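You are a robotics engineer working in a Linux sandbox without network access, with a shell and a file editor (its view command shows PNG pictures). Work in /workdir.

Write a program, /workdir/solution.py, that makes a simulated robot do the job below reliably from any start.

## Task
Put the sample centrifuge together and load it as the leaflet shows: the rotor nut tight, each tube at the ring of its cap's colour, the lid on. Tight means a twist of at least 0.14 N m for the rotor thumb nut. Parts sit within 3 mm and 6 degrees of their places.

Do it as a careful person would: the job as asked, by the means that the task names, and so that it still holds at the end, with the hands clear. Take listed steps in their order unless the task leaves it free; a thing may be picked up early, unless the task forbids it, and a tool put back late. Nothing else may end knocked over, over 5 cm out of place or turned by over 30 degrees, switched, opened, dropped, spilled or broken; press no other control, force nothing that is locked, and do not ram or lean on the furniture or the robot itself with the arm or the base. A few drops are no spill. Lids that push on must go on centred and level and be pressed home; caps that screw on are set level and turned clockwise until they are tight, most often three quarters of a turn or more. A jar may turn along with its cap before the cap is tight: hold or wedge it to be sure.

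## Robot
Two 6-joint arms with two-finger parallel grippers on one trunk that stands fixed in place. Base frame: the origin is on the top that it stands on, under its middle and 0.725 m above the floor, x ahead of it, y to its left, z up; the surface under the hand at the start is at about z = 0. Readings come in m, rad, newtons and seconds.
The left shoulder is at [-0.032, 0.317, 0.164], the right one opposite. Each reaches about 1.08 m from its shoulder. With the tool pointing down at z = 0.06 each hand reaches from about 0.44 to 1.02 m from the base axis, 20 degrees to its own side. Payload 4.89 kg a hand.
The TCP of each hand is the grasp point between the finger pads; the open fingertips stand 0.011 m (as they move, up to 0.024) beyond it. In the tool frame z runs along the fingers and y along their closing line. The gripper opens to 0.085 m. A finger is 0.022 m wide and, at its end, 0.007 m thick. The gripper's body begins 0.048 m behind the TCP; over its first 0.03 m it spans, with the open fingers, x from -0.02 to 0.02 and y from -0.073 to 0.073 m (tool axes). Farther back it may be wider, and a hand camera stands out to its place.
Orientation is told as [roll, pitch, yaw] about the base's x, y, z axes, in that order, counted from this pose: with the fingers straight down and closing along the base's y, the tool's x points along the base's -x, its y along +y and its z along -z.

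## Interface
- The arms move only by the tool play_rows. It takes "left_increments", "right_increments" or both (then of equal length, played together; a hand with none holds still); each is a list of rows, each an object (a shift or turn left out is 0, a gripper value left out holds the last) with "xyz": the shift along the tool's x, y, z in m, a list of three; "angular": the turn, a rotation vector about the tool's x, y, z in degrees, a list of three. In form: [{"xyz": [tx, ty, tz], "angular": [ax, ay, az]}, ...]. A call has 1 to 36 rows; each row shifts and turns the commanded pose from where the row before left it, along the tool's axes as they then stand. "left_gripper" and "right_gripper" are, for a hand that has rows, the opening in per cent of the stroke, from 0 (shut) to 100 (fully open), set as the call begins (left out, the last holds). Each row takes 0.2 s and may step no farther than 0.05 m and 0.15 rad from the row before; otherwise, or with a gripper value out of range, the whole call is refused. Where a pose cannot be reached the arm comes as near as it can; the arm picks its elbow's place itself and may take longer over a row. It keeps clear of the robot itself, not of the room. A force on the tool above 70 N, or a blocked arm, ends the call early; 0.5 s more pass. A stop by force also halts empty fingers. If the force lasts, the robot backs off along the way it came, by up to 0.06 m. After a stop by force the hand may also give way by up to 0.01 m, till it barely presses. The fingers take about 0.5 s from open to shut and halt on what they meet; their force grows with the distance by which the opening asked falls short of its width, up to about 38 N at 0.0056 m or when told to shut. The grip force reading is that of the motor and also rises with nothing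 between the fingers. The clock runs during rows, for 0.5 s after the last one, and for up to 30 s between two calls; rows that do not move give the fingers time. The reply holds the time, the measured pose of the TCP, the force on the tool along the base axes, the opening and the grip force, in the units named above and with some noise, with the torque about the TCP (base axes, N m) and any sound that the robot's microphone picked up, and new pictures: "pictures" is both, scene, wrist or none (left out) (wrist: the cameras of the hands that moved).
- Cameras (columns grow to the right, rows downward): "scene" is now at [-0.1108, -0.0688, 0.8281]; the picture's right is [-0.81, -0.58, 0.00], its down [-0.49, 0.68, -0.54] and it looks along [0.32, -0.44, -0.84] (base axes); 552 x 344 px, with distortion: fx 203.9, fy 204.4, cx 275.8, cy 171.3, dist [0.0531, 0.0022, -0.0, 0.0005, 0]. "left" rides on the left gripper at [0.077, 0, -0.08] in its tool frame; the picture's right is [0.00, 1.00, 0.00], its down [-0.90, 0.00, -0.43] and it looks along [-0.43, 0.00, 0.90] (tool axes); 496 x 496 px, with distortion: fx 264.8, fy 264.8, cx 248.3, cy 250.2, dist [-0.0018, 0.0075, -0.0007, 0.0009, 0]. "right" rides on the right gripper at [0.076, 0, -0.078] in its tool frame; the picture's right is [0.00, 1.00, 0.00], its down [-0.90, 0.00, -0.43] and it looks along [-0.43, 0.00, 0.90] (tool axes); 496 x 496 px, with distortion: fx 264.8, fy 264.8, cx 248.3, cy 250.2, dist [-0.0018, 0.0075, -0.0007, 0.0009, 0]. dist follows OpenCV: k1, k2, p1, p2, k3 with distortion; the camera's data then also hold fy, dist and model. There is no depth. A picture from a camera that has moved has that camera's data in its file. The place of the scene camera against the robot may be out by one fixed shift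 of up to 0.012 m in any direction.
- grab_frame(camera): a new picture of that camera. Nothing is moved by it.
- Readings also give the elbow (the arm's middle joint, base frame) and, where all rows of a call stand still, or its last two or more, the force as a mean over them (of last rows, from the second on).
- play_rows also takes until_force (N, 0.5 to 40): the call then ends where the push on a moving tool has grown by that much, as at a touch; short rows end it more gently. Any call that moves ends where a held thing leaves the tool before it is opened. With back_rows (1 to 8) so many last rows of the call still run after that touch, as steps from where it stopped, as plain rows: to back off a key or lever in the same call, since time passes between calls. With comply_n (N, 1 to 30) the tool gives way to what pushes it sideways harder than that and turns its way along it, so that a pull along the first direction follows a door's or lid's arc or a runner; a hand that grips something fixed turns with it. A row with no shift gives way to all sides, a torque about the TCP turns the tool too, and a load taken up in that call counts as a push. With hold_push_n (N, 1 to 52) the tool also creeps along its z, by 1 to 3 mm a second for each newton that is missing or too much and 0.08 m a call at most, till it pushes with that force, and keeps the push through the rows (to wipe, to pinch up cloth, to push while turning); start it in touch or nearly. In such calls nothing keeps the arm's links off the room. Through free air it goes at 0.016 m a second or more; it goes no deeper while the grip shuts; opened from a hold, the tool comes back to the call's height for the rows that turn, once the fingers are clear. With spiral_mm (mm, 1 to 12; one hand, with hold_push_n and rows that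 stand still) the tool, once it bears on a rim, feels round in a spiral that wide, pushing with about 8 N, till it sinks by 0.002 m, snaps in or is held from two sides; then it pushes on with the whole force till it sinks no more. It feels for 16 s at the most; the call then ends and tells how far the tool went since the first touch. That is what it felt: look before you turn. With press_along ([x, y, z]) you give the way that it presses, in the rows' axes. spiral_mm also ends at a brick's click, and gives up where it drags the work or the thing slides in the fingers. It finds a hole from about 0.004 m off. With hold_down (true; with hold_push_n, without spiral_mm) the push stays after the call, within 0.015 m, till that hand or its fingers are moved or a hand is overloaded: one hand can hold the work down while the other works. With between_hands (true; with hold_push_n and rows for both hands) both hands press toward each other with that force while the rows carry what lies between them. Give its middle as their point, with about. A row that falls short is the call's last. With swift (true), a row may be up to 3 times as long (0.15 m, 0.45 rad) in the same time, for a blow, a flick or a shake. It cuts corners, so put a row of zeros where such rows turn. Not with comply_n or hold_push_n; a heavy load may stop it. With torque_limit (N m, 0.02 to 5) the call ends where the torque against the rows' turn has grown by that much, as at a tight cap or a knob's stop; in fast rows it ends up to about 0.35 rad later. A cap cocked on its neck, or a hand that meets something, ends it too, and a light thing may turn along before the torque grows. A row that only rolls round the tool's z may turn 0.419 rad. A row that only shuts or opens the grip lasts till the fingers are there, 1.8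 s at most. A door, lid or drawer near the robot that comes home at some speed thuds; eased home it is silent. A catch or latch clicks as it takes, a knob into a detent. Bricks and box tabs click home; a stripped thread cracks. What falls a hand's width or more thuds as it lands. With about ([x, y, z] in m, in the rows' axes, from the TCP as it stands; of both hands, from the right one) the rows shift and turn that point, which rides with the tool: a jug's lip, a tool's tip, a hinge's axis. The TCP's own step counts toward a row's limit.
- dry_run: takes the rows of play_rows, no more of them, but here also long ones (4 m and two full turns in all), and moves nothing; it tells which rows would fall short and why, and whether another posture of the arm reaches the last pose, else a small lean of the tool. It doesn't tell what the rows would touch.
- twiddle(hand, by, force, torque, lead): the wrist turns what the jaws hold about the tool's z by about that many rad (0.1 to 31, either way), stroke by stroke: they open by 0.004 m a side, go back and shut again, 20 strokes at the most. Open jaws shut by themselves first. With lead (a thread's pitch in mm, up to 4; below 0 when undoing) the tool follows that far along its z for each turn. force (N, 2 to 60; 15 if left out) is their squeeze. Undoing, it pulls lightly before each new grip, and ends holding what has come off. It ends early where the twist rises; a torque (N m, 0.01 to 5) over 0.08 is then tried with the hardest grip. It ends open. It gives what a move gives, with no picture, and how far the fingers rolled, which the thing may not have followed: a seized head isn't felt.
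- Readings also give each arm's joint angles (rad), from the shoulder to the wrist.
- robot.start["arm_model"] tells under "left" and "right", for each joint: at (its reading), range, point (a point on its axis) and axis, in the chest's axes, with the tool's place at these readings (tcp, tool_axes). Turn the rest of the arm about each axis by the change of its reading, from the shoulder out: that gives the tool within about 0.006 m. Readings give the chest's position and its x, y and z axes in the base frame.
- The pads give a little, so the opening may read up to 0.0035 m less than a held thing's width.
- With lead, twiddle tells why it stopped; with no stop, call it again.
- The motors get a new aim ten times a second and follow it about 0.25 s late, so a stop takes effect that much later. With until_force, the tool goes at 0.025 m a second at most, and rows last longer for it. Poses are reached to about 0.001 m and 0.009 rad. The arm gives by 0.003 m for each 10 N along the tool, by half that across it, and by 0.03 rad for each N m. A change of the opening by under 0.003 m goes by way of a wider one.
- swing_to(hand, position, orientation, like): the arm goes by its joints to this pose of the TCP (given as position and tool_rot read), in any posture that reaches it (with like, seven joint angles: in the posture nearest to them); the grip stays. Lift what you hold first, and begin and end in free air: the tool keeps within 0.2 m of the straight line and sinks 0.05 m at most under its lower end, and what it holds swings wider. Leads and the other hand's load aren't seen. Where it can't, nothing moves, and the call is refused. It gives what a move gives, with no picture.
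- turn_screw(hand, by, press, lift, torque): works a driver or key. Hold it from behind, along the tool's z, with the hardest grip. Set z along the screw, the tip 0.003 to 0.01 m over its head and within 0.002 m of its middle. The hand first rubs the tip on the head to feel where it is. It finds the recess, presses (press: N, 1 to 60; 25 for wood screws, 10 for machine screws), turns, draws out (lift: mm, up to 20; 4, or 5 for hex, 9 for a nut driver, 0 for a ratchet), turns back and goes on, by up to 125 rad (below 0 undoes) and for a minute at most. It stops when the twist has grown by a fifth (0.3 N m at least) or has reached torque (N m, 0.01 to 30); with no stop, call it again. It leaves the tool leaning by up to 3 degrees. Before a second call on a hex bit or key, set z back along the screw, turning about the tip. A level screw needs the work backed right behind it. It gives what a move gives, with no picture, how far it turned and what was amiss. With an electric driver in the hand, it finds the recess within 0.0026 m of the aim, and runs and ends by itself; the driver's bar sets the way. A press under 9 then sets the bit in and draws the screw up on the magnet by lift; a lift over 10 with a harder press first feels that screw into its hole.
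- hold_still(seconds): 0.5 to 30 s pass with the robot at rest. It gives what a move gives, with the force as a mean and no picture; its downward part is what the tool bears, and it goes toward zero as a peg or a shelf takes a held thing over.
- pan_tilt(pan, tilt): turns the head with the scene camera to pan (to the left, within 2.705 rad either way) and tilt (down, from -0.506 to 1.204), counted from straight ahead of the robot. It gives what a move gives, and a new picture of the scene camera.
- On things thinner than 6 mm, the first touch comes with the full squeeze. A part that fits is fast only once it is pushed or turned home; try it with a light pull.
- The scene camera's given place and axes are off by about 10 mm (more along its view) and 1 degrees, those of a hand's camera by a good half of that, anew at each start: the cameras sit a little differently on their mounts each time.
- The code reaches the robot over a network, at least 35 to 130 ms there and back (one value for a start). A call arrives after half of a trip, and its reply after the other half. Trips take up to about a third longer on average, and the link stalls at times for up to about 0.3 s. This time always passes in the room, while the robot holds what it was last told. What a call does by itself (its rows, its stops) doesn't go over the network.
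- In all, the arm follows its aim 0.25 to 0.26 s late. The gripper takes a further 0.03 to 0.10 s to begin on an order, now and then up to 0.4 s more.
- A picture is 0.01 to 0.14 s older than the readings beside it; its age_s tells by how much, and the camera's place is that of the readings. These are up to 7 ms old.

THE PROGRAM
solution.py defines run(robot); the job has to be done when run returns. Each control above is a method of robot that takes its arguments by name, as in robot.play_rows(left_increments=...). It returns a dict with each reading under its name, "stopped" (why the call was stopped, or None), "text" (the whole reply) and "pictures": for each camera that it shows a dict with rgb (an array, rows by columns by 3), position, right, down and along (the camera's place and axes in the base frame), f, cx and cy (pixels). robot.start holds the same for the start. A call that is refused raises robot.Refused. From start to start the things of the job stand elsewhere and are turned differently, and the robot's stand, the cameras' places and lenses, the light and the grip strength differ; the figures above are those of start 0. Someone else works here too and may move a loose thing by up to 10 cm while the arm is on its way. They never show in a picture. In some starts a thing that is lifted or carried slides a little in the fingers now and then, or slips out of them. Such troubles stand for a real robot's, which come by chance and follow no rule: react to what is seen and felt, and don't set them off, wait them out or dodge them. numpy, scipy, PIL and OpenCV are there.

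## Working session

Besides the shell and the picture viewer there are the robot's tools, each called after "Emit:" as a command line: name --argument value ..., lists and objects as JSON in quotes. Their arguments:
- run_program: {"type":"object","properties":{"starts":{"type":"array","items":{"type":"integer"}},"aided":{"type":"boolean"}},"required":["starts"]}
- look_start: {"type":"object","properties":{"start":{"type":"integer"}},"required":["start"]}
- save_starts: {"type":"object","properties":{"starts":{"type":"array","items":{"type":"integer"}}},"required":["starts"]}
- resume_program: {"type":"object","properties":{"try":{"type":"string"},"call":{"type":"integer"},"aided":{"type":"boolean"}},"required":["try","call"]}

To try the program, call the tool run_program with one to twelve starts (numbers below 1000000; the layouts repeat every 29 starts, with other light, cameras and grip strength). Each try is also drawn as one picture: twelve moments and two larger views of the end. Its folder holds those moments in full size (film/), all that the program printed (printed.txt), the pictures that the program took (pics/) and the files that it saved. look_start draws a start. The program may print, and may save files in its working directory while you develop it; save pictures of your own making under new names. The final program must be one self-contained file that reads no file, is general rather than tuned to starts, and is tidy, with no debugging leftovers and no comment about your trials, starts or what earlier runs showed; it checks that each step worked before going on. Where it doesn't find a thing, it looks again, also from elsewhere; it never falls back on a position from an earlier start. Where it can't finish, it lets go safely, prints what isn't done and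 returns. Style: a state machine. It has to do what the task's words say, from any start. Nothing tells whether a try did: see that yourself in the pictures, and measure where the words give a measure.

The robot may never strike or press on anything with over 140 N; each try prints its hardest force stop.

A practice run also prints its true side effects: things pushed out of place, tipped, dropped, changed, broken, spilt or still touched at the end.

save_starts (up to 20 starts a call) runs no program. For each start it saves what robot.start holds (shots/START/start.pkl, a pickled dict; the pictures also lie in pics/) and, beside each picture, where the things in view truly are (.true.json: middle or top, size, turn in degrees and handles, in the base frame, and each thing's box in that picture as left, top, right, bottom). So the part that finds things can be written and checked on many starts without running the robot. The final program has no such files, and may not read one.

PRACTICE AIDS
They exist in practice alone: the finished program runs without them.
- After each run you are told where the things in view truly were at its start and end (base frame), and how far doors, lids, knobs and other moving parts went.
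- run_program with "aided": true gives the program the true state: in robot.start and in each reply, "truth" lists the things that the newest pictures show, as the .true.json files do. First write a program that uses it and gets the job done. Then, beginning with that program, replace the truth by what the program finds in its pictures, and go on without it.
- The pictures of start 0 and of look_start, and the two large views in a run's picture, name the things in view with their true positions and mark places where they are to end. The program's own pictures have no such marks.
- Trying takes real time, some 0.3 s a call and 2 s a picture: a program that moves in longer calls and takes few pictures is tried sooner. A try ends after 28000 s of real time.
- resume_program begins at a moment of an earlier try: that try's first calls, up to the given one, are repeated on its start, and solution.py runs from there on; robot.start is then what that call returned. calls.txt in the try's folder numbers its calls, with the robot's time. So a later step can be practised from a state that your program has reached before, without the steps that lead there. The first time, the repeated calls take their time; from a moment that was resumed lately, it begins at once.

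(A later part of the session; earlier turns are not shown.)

Emit:
run_program --starts '[88,91,71,72,73,74,75,76]' --aided false

```text
start 88: the program ran to its end; ended at 1192 s after 363 calls; force stops 1, the hardest at 70 N; side effects: none; picture: runs/026_start88/film.png
truly, at the start (base frame, m): rotor middle [0.16, -0.209, 0.013], turned 88.0 degrees; clamp washer middle [0.179, -0.346, 0.005], turned 96.0 degrees; steel bucket middle [0.359, -0.851, 0.032], turned 49.0 degrees; red capped tube middle [0.356, -0.705, 0.056], turned -105.0 degrees; blue capped tube middle [0.387, -0.586, 0.056], turned -105.0 degrees; yellow capped tube middle [0.377, -0.625, 0.056], turned -105.0 degrees; steel bucket middle [0.466, -0.688, 0.032], turned -84.0 degrees; red capped tube middle [0.336, -0.784, 0.056], turned -105.0 degrees; steel bucket middle [0.485, -0.583, 0.032], turned 53.0 degrees; blue capped tube middle [0.367, -0.665, 0.056], turned -105.0 degrees; steel bucket middle [0.486, -0.801, 0.032], turned -141.0 degrees; yellow capped tube middle [0.346, -0.744, 0.056], turned -105.0 degrees; dome lid middle [0.438, -0.203, 0.05], turned -89.0 degrees; rotor thumb nut middle [0.284, -0.085, 0.008], turned -1.0 degrees; centrifuge leaflet middle [0.624, -0.55, 0.133], turned -90.0 degrees; centrifuge base middle [0.33, -0.44, 0.077], turned -90.0 degrees
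truly, at the end (base frame, m): rotor middle [0.33, -0.44, 0.116], turned 94.0 degrees; clamp washer middle [0.33, -0.44, 0.134], turned -169.0 degrees; steel bucket middle [0.377, -0.436, 0.09], turned 127.0 degrees; red capped tube middle [0.199, -0.484, 0.009], turned -43.0 degrees; steel bucket middle [0.351, -0.397, 0.09], turned -9.0 degrees; blue capped tube middle [0.387, -0.586, 0.056], turned -105.0 degrees; steel bucket middle [0.31, -0.483, 0.09], turned -82.0 degrees; yellow capped tube middle [0.377, -0.625, 0.056], turned -105.0 degrees; steel bucket middle [0.283, -0.444, 0.09], turned -52.0 degrees; red capped tube middle [0.284, -0.443, 0.112], turned 89.0 degrees; steel bucket middle [0.304, -0.401, 0.09], turned -131.0 degrees; blue capped tube middle [0.367, -0.665, 0.056], turned -105.0 degrees; steel bucket middle [0.356, -0.479, 0.09], turned -153.0 degrees; yellow capped tube middle [0.346, -0.744, 0.056], turned -105.0 degrees; dome lid middle [0.438, -0.203, 0.05], turned -89.0 degrees; rotor thumb nut middle [0.33, -0.44, 0.146], turned -94.0 degrees
approach: the right arm would fall short
#64 stopped in row 6 (left hand): the held thing left the tool; the commanded pose is now the measured one
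grip: the washer did not come up
#80 slid washer [1.5 0.4 3.4] -0.059 0.97
grip: the washer was not between the fingers
#200 slid bucket [-1.1 -0.1  0.7] -0.147 0.95
#229 slid tube [  9.4   0.4 -10.6] -0.405 1.00
check: the tube does not show in its place
check: the tube does not show in its place
check: the tube does not show in its place
#260 slid tube [  9.5   0.3 -10.9] -0.404 1.00
fit: the tube stays 47 mm above its seat
check: the tube does not show in its place
check: the tube does not show in its place
check: the tube does not show in its place
Not done: tube 2, tube 3, tube 4, tube 5, tube 6, lid
calls 363 time 1192.2 pics 102 cpu 218

start 91: the program ran to its end; ended at 736 s after 194 calls; force stops 0; side effects: spin bucket3 is still touched; picture: runs/026_start91/film.png
truly, at the start (base frame, m): rotor middle [0.144, -0.268, 0.013], turned 3.0 degrees; clamp washer middle [0.267, -0.112, 0.005], turned -145.0 degrees; steel bucket middle [0.508, -0.854, 0.032], turned -57.0 degrees; red capped tube middle [0.376, -0.723, 0.056], turned -89.0 degrees; steel bucket middle [0.357, -0.894, 0.032], turned 67.0 degrees; blue capped tube middle [0.373, -0.6, 0.056], turned -89.0 degrees; steel bucket middle [0.314, -0.743, 0.032], turned 0.0 degrees; yellow capped tube middle [0.374, -0.641, 0.056], turned -89.0 degrees; red capped tube middle [0.378, -0.805, 0.056], turned -89.0 degrees; steel bucket middle [0.297, -0.876, 0.032], turned 92.0 degrees; blue capped tube middle [0.375, -0.682, 0.056], turned -89.0 degrees; yellow capped tube middle [0.377, -0.764, 0.056], turned -89.0 degrees; dome lid middle [0.481, -0.166, 0.05], turned 104.0 degrees; rotor thumb nut middle [0.296, -0.03, 0.008], turned 173.0 degrees; centrifuge leaflet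 middle [0.605, -0.593, 0.133], turned -94.0 degrees; centrifuge base middle [0.33, -0.44, 0.077], turned -90.0 degrees
truly, at the end (base frame, m): rotor middle [0.33, -0.44, 0.116], turned -92.0 degrees; blue capped tube middle [0.373, -0.6, 0.056], turned -89.0 degrees; steel bucket middle [0.161, -0.681, 0.101], turned 2.0 degrees; steel bucket middle [0.088, -0.763, 0.032], turned -105.0 degrees; dome lid middle [0.481, -0.166, 0.05], turned 104.0 degrees; rotor thumb nut middle [0.33, -0.44, 0.146], turned 118.0 degrees; bucket holder middle [0.265, -0.69, 0.016], turned -90.0 degrees; tube holder middle [0.376, -0.702, 0.021], turned -89.0 degrees; centrifuge base middle [0.33, -0.44, 0.077], turned -90.0 degrees; green filter middle [0.265, 0.16, 0.009], turned -90.0 degrees; yellow filter middle [0.325, 0.16, 0.009], turned -90.0 degrees; red filter middle [0.265, 0.104, 0.009], turned -90.0 degrees; white filter middle [0.325, 0.104, 0.009], turned -90.0 degrees; orange filter middle [0.385, 0.16, 0.009], turned -90.0 degrees; teal filter middle [0.385, 0.104, 0.009], turned -90.0 degrees; blue filter middle [0.265, 0.048, 0.009], turned -90.0 degrees
carry: no way was found to put the bucket down
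carry: no way was found to put the bucket down
carry: no way was found to put the bucket down
set_down: no way was found to put the bucket down
set_down: no way was found to put the bucket down
set_down: no way was found to put the bucket down
set_down: no way was found to put the bucket down
set_down: no way was found to put the bucket down
set_down: no way was found to put the bucket down
set_down: no way was found to put the bucket down
set_down: no way was found to put the bucket down
set_down: no way was found to put the bucket down
set_down: no way was found to put the bucket down
set_down: no way was found to put the bucket down
set_down: no way was found to put the bucket down
finish: no way for the right arm
Not done: bucket 5, bucket 6, tube 1, tube 2, tube 3, tube 4, tube 5, tube 6, lid
calls 194 time 735.6 pics 50 cpu 1911

start 71: the program ran to its end; ended at 931 s after 318 calls; force stops 0; side effects: none; picture: runs/026_start71/film.png
truly, at the start (base frame, m): rotor middle [0.19, 0.231, 0.013], turned 112.0 degrees; clamp washer middle [0.205, 0.36, 0.005], turned 168.0 degrees; red capped tube middle [0.336, -0.277, 0.056], turned -90.0 degrees; steel bucket middle [0.145, -0.072, 0.032], turned 73.0 degrees; blue capped tube middle [0.336, -0.154, 0.056], turned -90.0 degrees; steel bucket middle [0.181, 0.1, 0.032], turned -180.0 degrees; yellow capped tube middle [0.336, -0.195, 0.056], turned -90.0 degrees; steel bucket middle [0.464, -0.116, 0.032], turned 25.0 degrees; red capped tube middle [0.336, -0.359, 0.056], turned -90.0 degrees; steel bucket middle [0.416, -0.335, 0.032], turned 21.0 degrees; blue capped tube middle [0.336, -0.236, 0.056], turned -90.0 degrees; steel bucket middle [0.45, -0.221, 0.032], turned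 147.0 degrees; yellow capped tube middle [0.336, -0.318, 0.056], turned -90.0 degrees; dome lid middle [0.446, 0.33, 0.05], turned -95.0 degrees; rotor thumb nut middle [0.273, 0.358, 0.008], turned -63.0 degrees; centrifuge leaflet middle [0.597, -0.091, 0.133], turned -90.0 degrees
truly, at the end (base frame, m): rotor middle [0.33, 0.01, 0.116], turned 90.0 degrees; clamp washer middle [0.33, 0.01, 0.134], turned -44.0 degrees; steel bucket middle [0.354, 0.05, 0.09], turned -159.0 degrees; red capped tube middle [0.283, 0.011, 0.112], turned 0.0 degrees; steel bucket middle [0.353, -0.03, 0.09], turned 84.0 degrees; blue capped tube middle [0.306, -0.029, 0.112], turned -165.0 degrees; steel bucket middle [0.283, 0.011, 0.09], turned 43.0 degrees; yellow capped tube middle [0.352, -0.03, 0.112], turned -60.0 degrees; steel bucket middle [0.307, 0.051, 0.09], turned 148.0 degrees; red capped tube middle [0.375, 0.01, 0.112], turned -31.0 degrees; steel bucket middle [0.306, -0.03, 0.09], turned -84.0 degrees; blue capped tube middle [0.354, 0.05, 0.112], turned -45.0 degrees; steel bucket middle [0.376, 0.01, 0.09], turned 134.0 degrees; yellow capped tube middle [0.308, 0.05, 0.112], turned 30.0 degrees; dome lid middle [0.33, 0.009, 0.145], turned -139.0 degrees; rotor thumb nut middle [0.33, 0.01, 0.146], turned -93.0 degrees
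Done: the centrifuge is loaded and shut.
calls 318 time 931.0 pics 68 cpu 128

start 72: the program ran to its end; ended at 1123 s after 373 calls; force stops 0; side effects: none; picture: runs/026_start72/film.png
truly, at the start (base frame, m): rotor middle [0.213, 0.161, 0.013], turned -158.0 degrees; clamp washer middle [0.087, 0.297, 0.005], turned 179.0 degrees; steel bucket middle [0.149, 0.044, 0.032], turned -178.0 degrees; red capped tube middle [0.288, -0.344, 0.056], turned -89.0 degrees; steel bucket middle [0.349, -0.297, 0.032], turned -74.0 degrees; blue capped tube middle [0.285, -0.221, 0.056], turned -89.0 degrees; steel bucket middle [0.421, -0.233, 0.032], turned 69.0 degrees; yellow capped tube middle [0.286, -0.262, 0.056], turned -89.0 degrees; red capped tube middle [0.29, -0.426, 0.056], turned -89.0 degrees; steel bucket middle [0.294, -0.512, 0.032], turned 59.0 degrees; blue capped tube middle [0.287, -0.303, 0.056], turned -89.0 degrees; steel bucket middle [0.471, -0.397, 0.032], turned 80.0 degrees; yellow capped tube middle [0.289, -0.385, 0.056], turned -89.0 degrees; dome lid middle [0.43, 0.204, 0.05], turned -98.0 degrees; rotor thumb nut middle [0.198, 0.375, 0.008], turned -35.0 degrees; centrifuge leaflet middle [0.572, -0.125, 0.133], turned -89.0 degrees
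truly, at the end (base frame, m): rotor middle [0.28, -0.04, 0.116], turned -91.0 degrees; clamp washer middle [0.28, -0.04, 0.134], turned 132.0 degrees; steel bucket middle [0.303, -0.08, 0.09], turned 155.0 degrees; red capped tube middle [0.326, -0.04, 0.112], turned 0.0 degrees; steel bucket middle [0.257, -0.079, 0.09], turned 169.0 degrees; blue capped tube middle [0.304, 0.0, 0.112], turned -40.0 degrees; steel bucket middle [0.234, -0.039, 0.09], turned -127.0 degrees; yellow capped tube middle [0.258, 0.001, 0.112], turned -59.0 degrees; steel bucket middle [0.304, 0.001, 0.09], turned -56.0 degrees; red capped tube middle [0.234, -0.039, 0.112], turned 166.0 degrees; steel bucket middle [0.258, 0.001, 0.09], turned -132.0 degrees; blue capped tube middle [0.257, -0.079, 0.112], turned 151.0 degrees; steel bucket middle [0.327, -0.04, 0.09], turned 98.0 degrees; yellow capped tube middle [0.303, -0.08, 0.112], turned -88.0 degrees; dome lid middle [0.281, -0.04, 0.145], turned -127.0 degrees; rotor thumb nut middle [0.28, -0.04, 0.146], turned 43.0 degrees
approach: the right arm would fall short
approach: the right arm would fall short
Done: the centrifuge is loaded and shut.
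calls 373 time 1122.8 pics 83 cpu 212

start 73: the program ran to its end; ended at 956 s after 325 calls; force stops 0; side effects: none; picture: runs/026_start73/film.png
truly, at the start (base frame, m): rotor middle [0.201, 0.172, 0.013], turned -67.0 degrees; clamp washer middle [0.242, 0.386, 0.005], turned 126.0 degrees; steel bucket middle [0.441, -0.261, 0.032], turned -9.0 degrees; red capped tube middle [0.368, -0.299, 0.056], turned -95.0 degrees; steel bucket middle [0.452, -0.197, 0.032], turned 14.0 degrees; blue capped tube middle [0.379, -0.176, 0.056], turned -95.0 degrees; steel bucket middle [0.213, -0.448, 0.032], turned 150.0 degrees; yellow capped tube middle [0.375, -0.217, 0.056], turned -95.0 degrees; steel bucket middle [0.443, -0.418, 0.032], turned -150.0 degrees; red capped tube middle [0.361, -0.381, 0.056], turned -95.0 degrees; blue capped tube middle [0.372, -0.258, 0.056], turned -95.0 degrees; steel bucket middle [0.148, -0.086, 0.032], turned -167.0 degrees; yellow capped tube middle [0.365, -0.34, 0.056], turned -95.0 degrees; dome lid middle [0.484, 0.19, 0.05], turned -93.0 degrees; rotor thumb nut middle [0.325, 0.316, 0.008], turned -29.0 degrees; centrifuge leaflet middle [0.591, -0.263, 0.133], turned -91.0 degrees
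truly, at the end (base frame, m): rotor middle [0.33, -0.04, 0.116], turned -87.0 degrees; clamp washer middle [0.329, -0.04, 0.134], turned 100.0 degrees; steel bucket middle [0.284, -0.043, 0.09], turned -178.0 degrees; red capped tube middle [0.284, -0.042, 0.112], turned 14.0 degrees; steel bucket middle [0.377, -0.037, 0.09], turned -12.0 degrees; blue capped tube middle [0.31, -0.081, 0.112], turned 179.0 degrees; steel bucket middle [0.35, 0.002, 0.09], turned -177.0 degrees; yellow capped tube middle [0.305, -0.001, 0.112], turned -47.0 degrees; steel bucket middle [0.304, -0.001, 0.09], turned -11.0 degrees; red capped tube middle [0.378, -0.037, 0.112], turned -1.0 degrees; steel bucket middle [0.309, -0.082, 0.09], turned -150.0 degrees; blue capped tube middle [0.35, 0.001, 0.112], turned -32.0 degrees; steel bucket middle [0.355, -0.079, 0.09], turned -149.0 degrees; yellow capped tube middle [0.355, -0.078, 0.112], turned -137.0 degrees; dome lid middle [0.33, -0.041, 0.145], turned -122.0 degrees; rotor thumb nut middle [0.33, -0.04, 0.146], turned -150.0 degrees
approach: the right arm would fall short
approach: the left arm would fall short
Done: the centrifuge is loaded and shut.
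calls 325 time 956.1 pics 71 cpu 140

start 74: the program ran to its end; ended at 961 s after 331 calls; force stops 0; side effects: none; picture: runs/026_start74/film.png
truly, at the start (base frame, m): rotor middle [0.214, 0.174, 0.013], turned 6.0 degrees; clamp washer middle [0.223, 0.326, 0.005], turned 113.0 degrees; steel bucket middle [0.163, -0.142, 0.032], turned 37.0 degrees; red capped tube middle [0.37, -0.332, 0.056], turned -89.0 degrees; steel bucket middle [0.538, -0.429, 0.032], turned -9.0 degrees; blue capped tube middle [0.367, -0.209, 0.056], turned -89.0 degrees; steel bucket middle [0.426, -0.198, 0.032], turned -171.0 degrees; yellow capped tube middle [0.368, -0.25, 0.056], turned -89.0 degrees; steel bucket middle [0.105, -0.175, 0.032], turned 142.0 degrees; red capped tube middle [0.372, -0.414, 0.056], turned -89.0 degrees; steel bucket middle [0.182, -0.431, 0.032], turned -157.0 degrees; blue capped tube middle [0.369, -0.291, 0.056], turned -89.0 degrees; steel bucket middle [0.438, -0.364, 0.032], turned 55.0 degrees; yellow capped tube middle [0.371, -0.373, 0.056], turned -89.0 degrees; dome lid middle [0.478, 0.21, 0.05], turned 162.0 degrees; rotor thumb nut middle [0.297, 0.295, 0.008], turned 76.0 degrees
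truly, at the end (base frame, m): rotor middle [0.33, -0.04, 0.116], turned -90.0 degrees; clamp washer middle [0.33, -0.04, 0.134], turned 100.0 degrees; steel bucket middle [0.378, -0.039, 0.09], turned 145.0 degrees; red capped tube middle [0.379, -0.04, 0.112], turned -1.0 degrees; steel bucket middle [0.307, -0.08, 0.09], turned 168.0 degrees; blue capped tube middle [0.353, 0.001, 0.112], turned -44.0 degrees; steel bucket middle [0.307, 0.0, 0.09], turned -29.0 degrees; yellow capped tube middle [0.354, -0.081, 0.112], turned 121.0 degrees; steel bucket middle [0.354, -0.081, 0.09], turned 156.0 degrees; red capped tube middle [0.284, -0.039, 0.112], turned 180.0 degrees; steel bucket middle [0.354, 0.001, 0.09], turned -91.0 degrees; blue capped tube middle [0.308, -0.079, 0.112], turned 151.0 degrees; steel bucket middle [0.283, -0.04, 0.09], turned -110.0 degrees; yellow capped tube middle [0.307, 0.0, 0.112], turned 47.0 degrees; dome lid middle [0.331, -0.041, 0.145], turned 129.0 degrees; rotor thumb nut middle [0.33, -0.04, 0.146], turned 0.0 degrees
#80 slid washer [-1.4 -0.1  1.6] 0.061 0.95
approach: the right arm would fall short
Done: the centrifuge is loaded and shut.
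calls 331 time 960.5 pics 70 cpu 137

start 75: the program ran to its end; ended at 951 s after 309 calls; force stops 0; side effects: none; picture: runs/026_start75/film.png
truly, at the start (base frame, m): rotor middle [0.055, 0.151, 0.013], turned 6.0 degrees; clamp washer middle [0.24, 0.208, 0.005], turned -50.0 degrees; steel bucket middle [0.421, 0.02, 0.032], turned 31.0 degrees; red capped tube middle [0.28, -0.275, 0.056], turned -90.0 degrees; steel bucket middle [0.103, -0.099, 0.032], turned -110.0 degrees; blue capped tube middle [0.281, -0.152, 0.056], turned -90.0 degrees; steel bucket middle [0.388, -0.272, 0.032], turned 51.0 degrees; yellow capped tube middle [0.281, -0.193, 0.056], turned -90.0 degrees; steel bucket middle [0.393, -0.13, 0.032], turned 118.0 degrees; red capped tube middle [0.28, -0.357, 0.056], turned -90.0 degrees; steel bucket middle [0.145, -0.029, 0.032], turned 164.0 degrees; blue capped tube middle [0.28, -0.234, 0.056], turned -90.0 degrees; steel bucket middle [0.103, -0.155, 0.032], turned 68.0 degrees; yellow capped tube middle [0.28, -0.316, 0.056], turned -90.0 degrees; dome lid middle [0.462, 0.248, 0.05], turned -85.0 degrees; rotor thumb nut middle [0.3, 0.374, 0.008], turned 65.0 degrees
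truly, at the end (base frame, m): rotor middle [0.28, 0.01, 0.116], turned 92.0 degrees; clamp washer middle [0.28, 0.009, 0.134], turned -19.0 degrees; steel bucket middle [0.305, -0.031, 0.09], turned 120.0 degrees; red capped tube middle [0.234, 0.008, 0.112], turned -178.0 degrees; steel bucket middle [0.258, -0.031, 0.09], turned 118.0 degrees; blue capped tube middle [0.302, 0.051, 0.112], turned 31.0 degrees; steel bucket middle [0.327, 0.011, 0.09], turned 52.0 degrees; yellow capped tube middle [0.305, -0.031, 0.112], turned -59.0 degrees; steel bucket middle [0.233, 0.008, 0.09], turned 35.0 degrees; red capped tube middle [0.326, 0.01, 0.112], turned -14.0 degrees; steel bucket middle [0.256, 0.049, 0.09], turned -101.0 degrees; blue capped tube middle [0.258, -0.03, 0.112], turned -149.0 degrees; steel bucket middle [0.302, 0.051, 0.09], turned -154.0 degrees; yellow capped tube middle [0.256, 0.049, 0.112], turned 46.0 degrees; dome lid middle [0.28, 0.009, 0.145], turned -130.0 degrees; rotor thumb nut middle [0.28, 0.01, 0.146], turned 5.0 degrees
Done: the centrifuge is loaded and shut.
calls 309 time 950.9 pics 71 cpu 142

start 76: the program ran to its end; ended at 938 s after 316 calls; force stops 0; side effects: none; picture: runs/026_start76/film.png
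truly, at the start (base frame, m): rotor middle [0.276, 0.231, 0.013], turned -87.0 degrees; clamp washer middle [0.371, 0.338, 0.005], turned -113.0 degrees; steel bucket middle [0.463, -0.053, 0.032], turned -98.0 degrees; red capped tube middle [0.365, -0.26, 0.056], turned -90.0 degrees; steel bucket middle [0.471, 0.018, 0.032], turned -105.0 degrees; blue capped tube middle [0.365, -0.137, 0.056], turned -90.0 degrees; steel bucket middle [0.181, -0.258, 0.032], turned -46.0 degrees; yellow capped tube middle [0.365, -0.178, 0.056], turned -90.0 degrees; steel bucket middle [0.489, -0.194, 0.032], turned -91.0 degrees; red capped tube middle [0.365, -0.342, 0.056], turned -90.0 degrees; steel bucket middle [0.31, -0.274, 0.032], turned 115.0 degrees; blue capped tube middle [0.365, -0.219, 0.056], turned -90.0 degrees; steel bucket middle [0.103, -0.048, 0.032], turned 124.0 degrees; yellow capped tube middle [0.365, -0.301, 0.056], turned -90.0 degrees; dome lid middle [0.514, 0.272, 0.05], turned -10.0 degrees; rotor thumb nut middle [0.302, 0.337, 0.008], turned 121.0 degrees
truly, at the end (base frame, m): rotor middle [0.33, 0.01, 0.116], turned -90.0 degrees; clamp washer middle [0.33, 0.01, 0.134], turned -154.0 degrees; steel bucket middle [0.353, 0.051, 0.09], turned 139.0 degrees; red capped tube middle [0.284, 0.011, 0.112], turned 1.0 degrees; steel bucket middle [0.306, 0.051, 0.09], turned -131.0 degrees; blue capped tube middle [0.307, -0.031, 0.112], turned -180.0 degrees; steel bucket middle [0.353, -0.03, 0.09], turned -27.0 degrees; yellow capped tube middle [0.307, 0.051, 0.112], turned -60.0 degrees; steel bucket middle [0.283, 0.011, 0.09], turned 73.0 degrees; red capped tube middle [0.376, 0.01, 0.112], turned 0.0 degrees; steel bucket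 middle [0.376, 0.01, 0.09], turned 107.0 degrees; blue capped tube middle [0.353, 0.05, 0.112], turned -44.0 degrees; steel bucket middle [0.307, -0.03, 0.09], turned 169.0 degrees; yellow capped tube middle [0.353, -0.03, 0.112], turned -155.0 degrees; dome lid middle [0.33, 0.01, 0.145], turned -55.0 degrees; rotor thumb nut middle [0.33, 0.01, 0.146], turned 62.0 degrees
#49 stopped in row 6 (left hand): the held thing left the tool; the commanded pose is now the measured one
grip: the rotor did not come up
Done: the centrifuge is loaded and shut.
calls 316 time 937.7 pics 72 cpu 133
```

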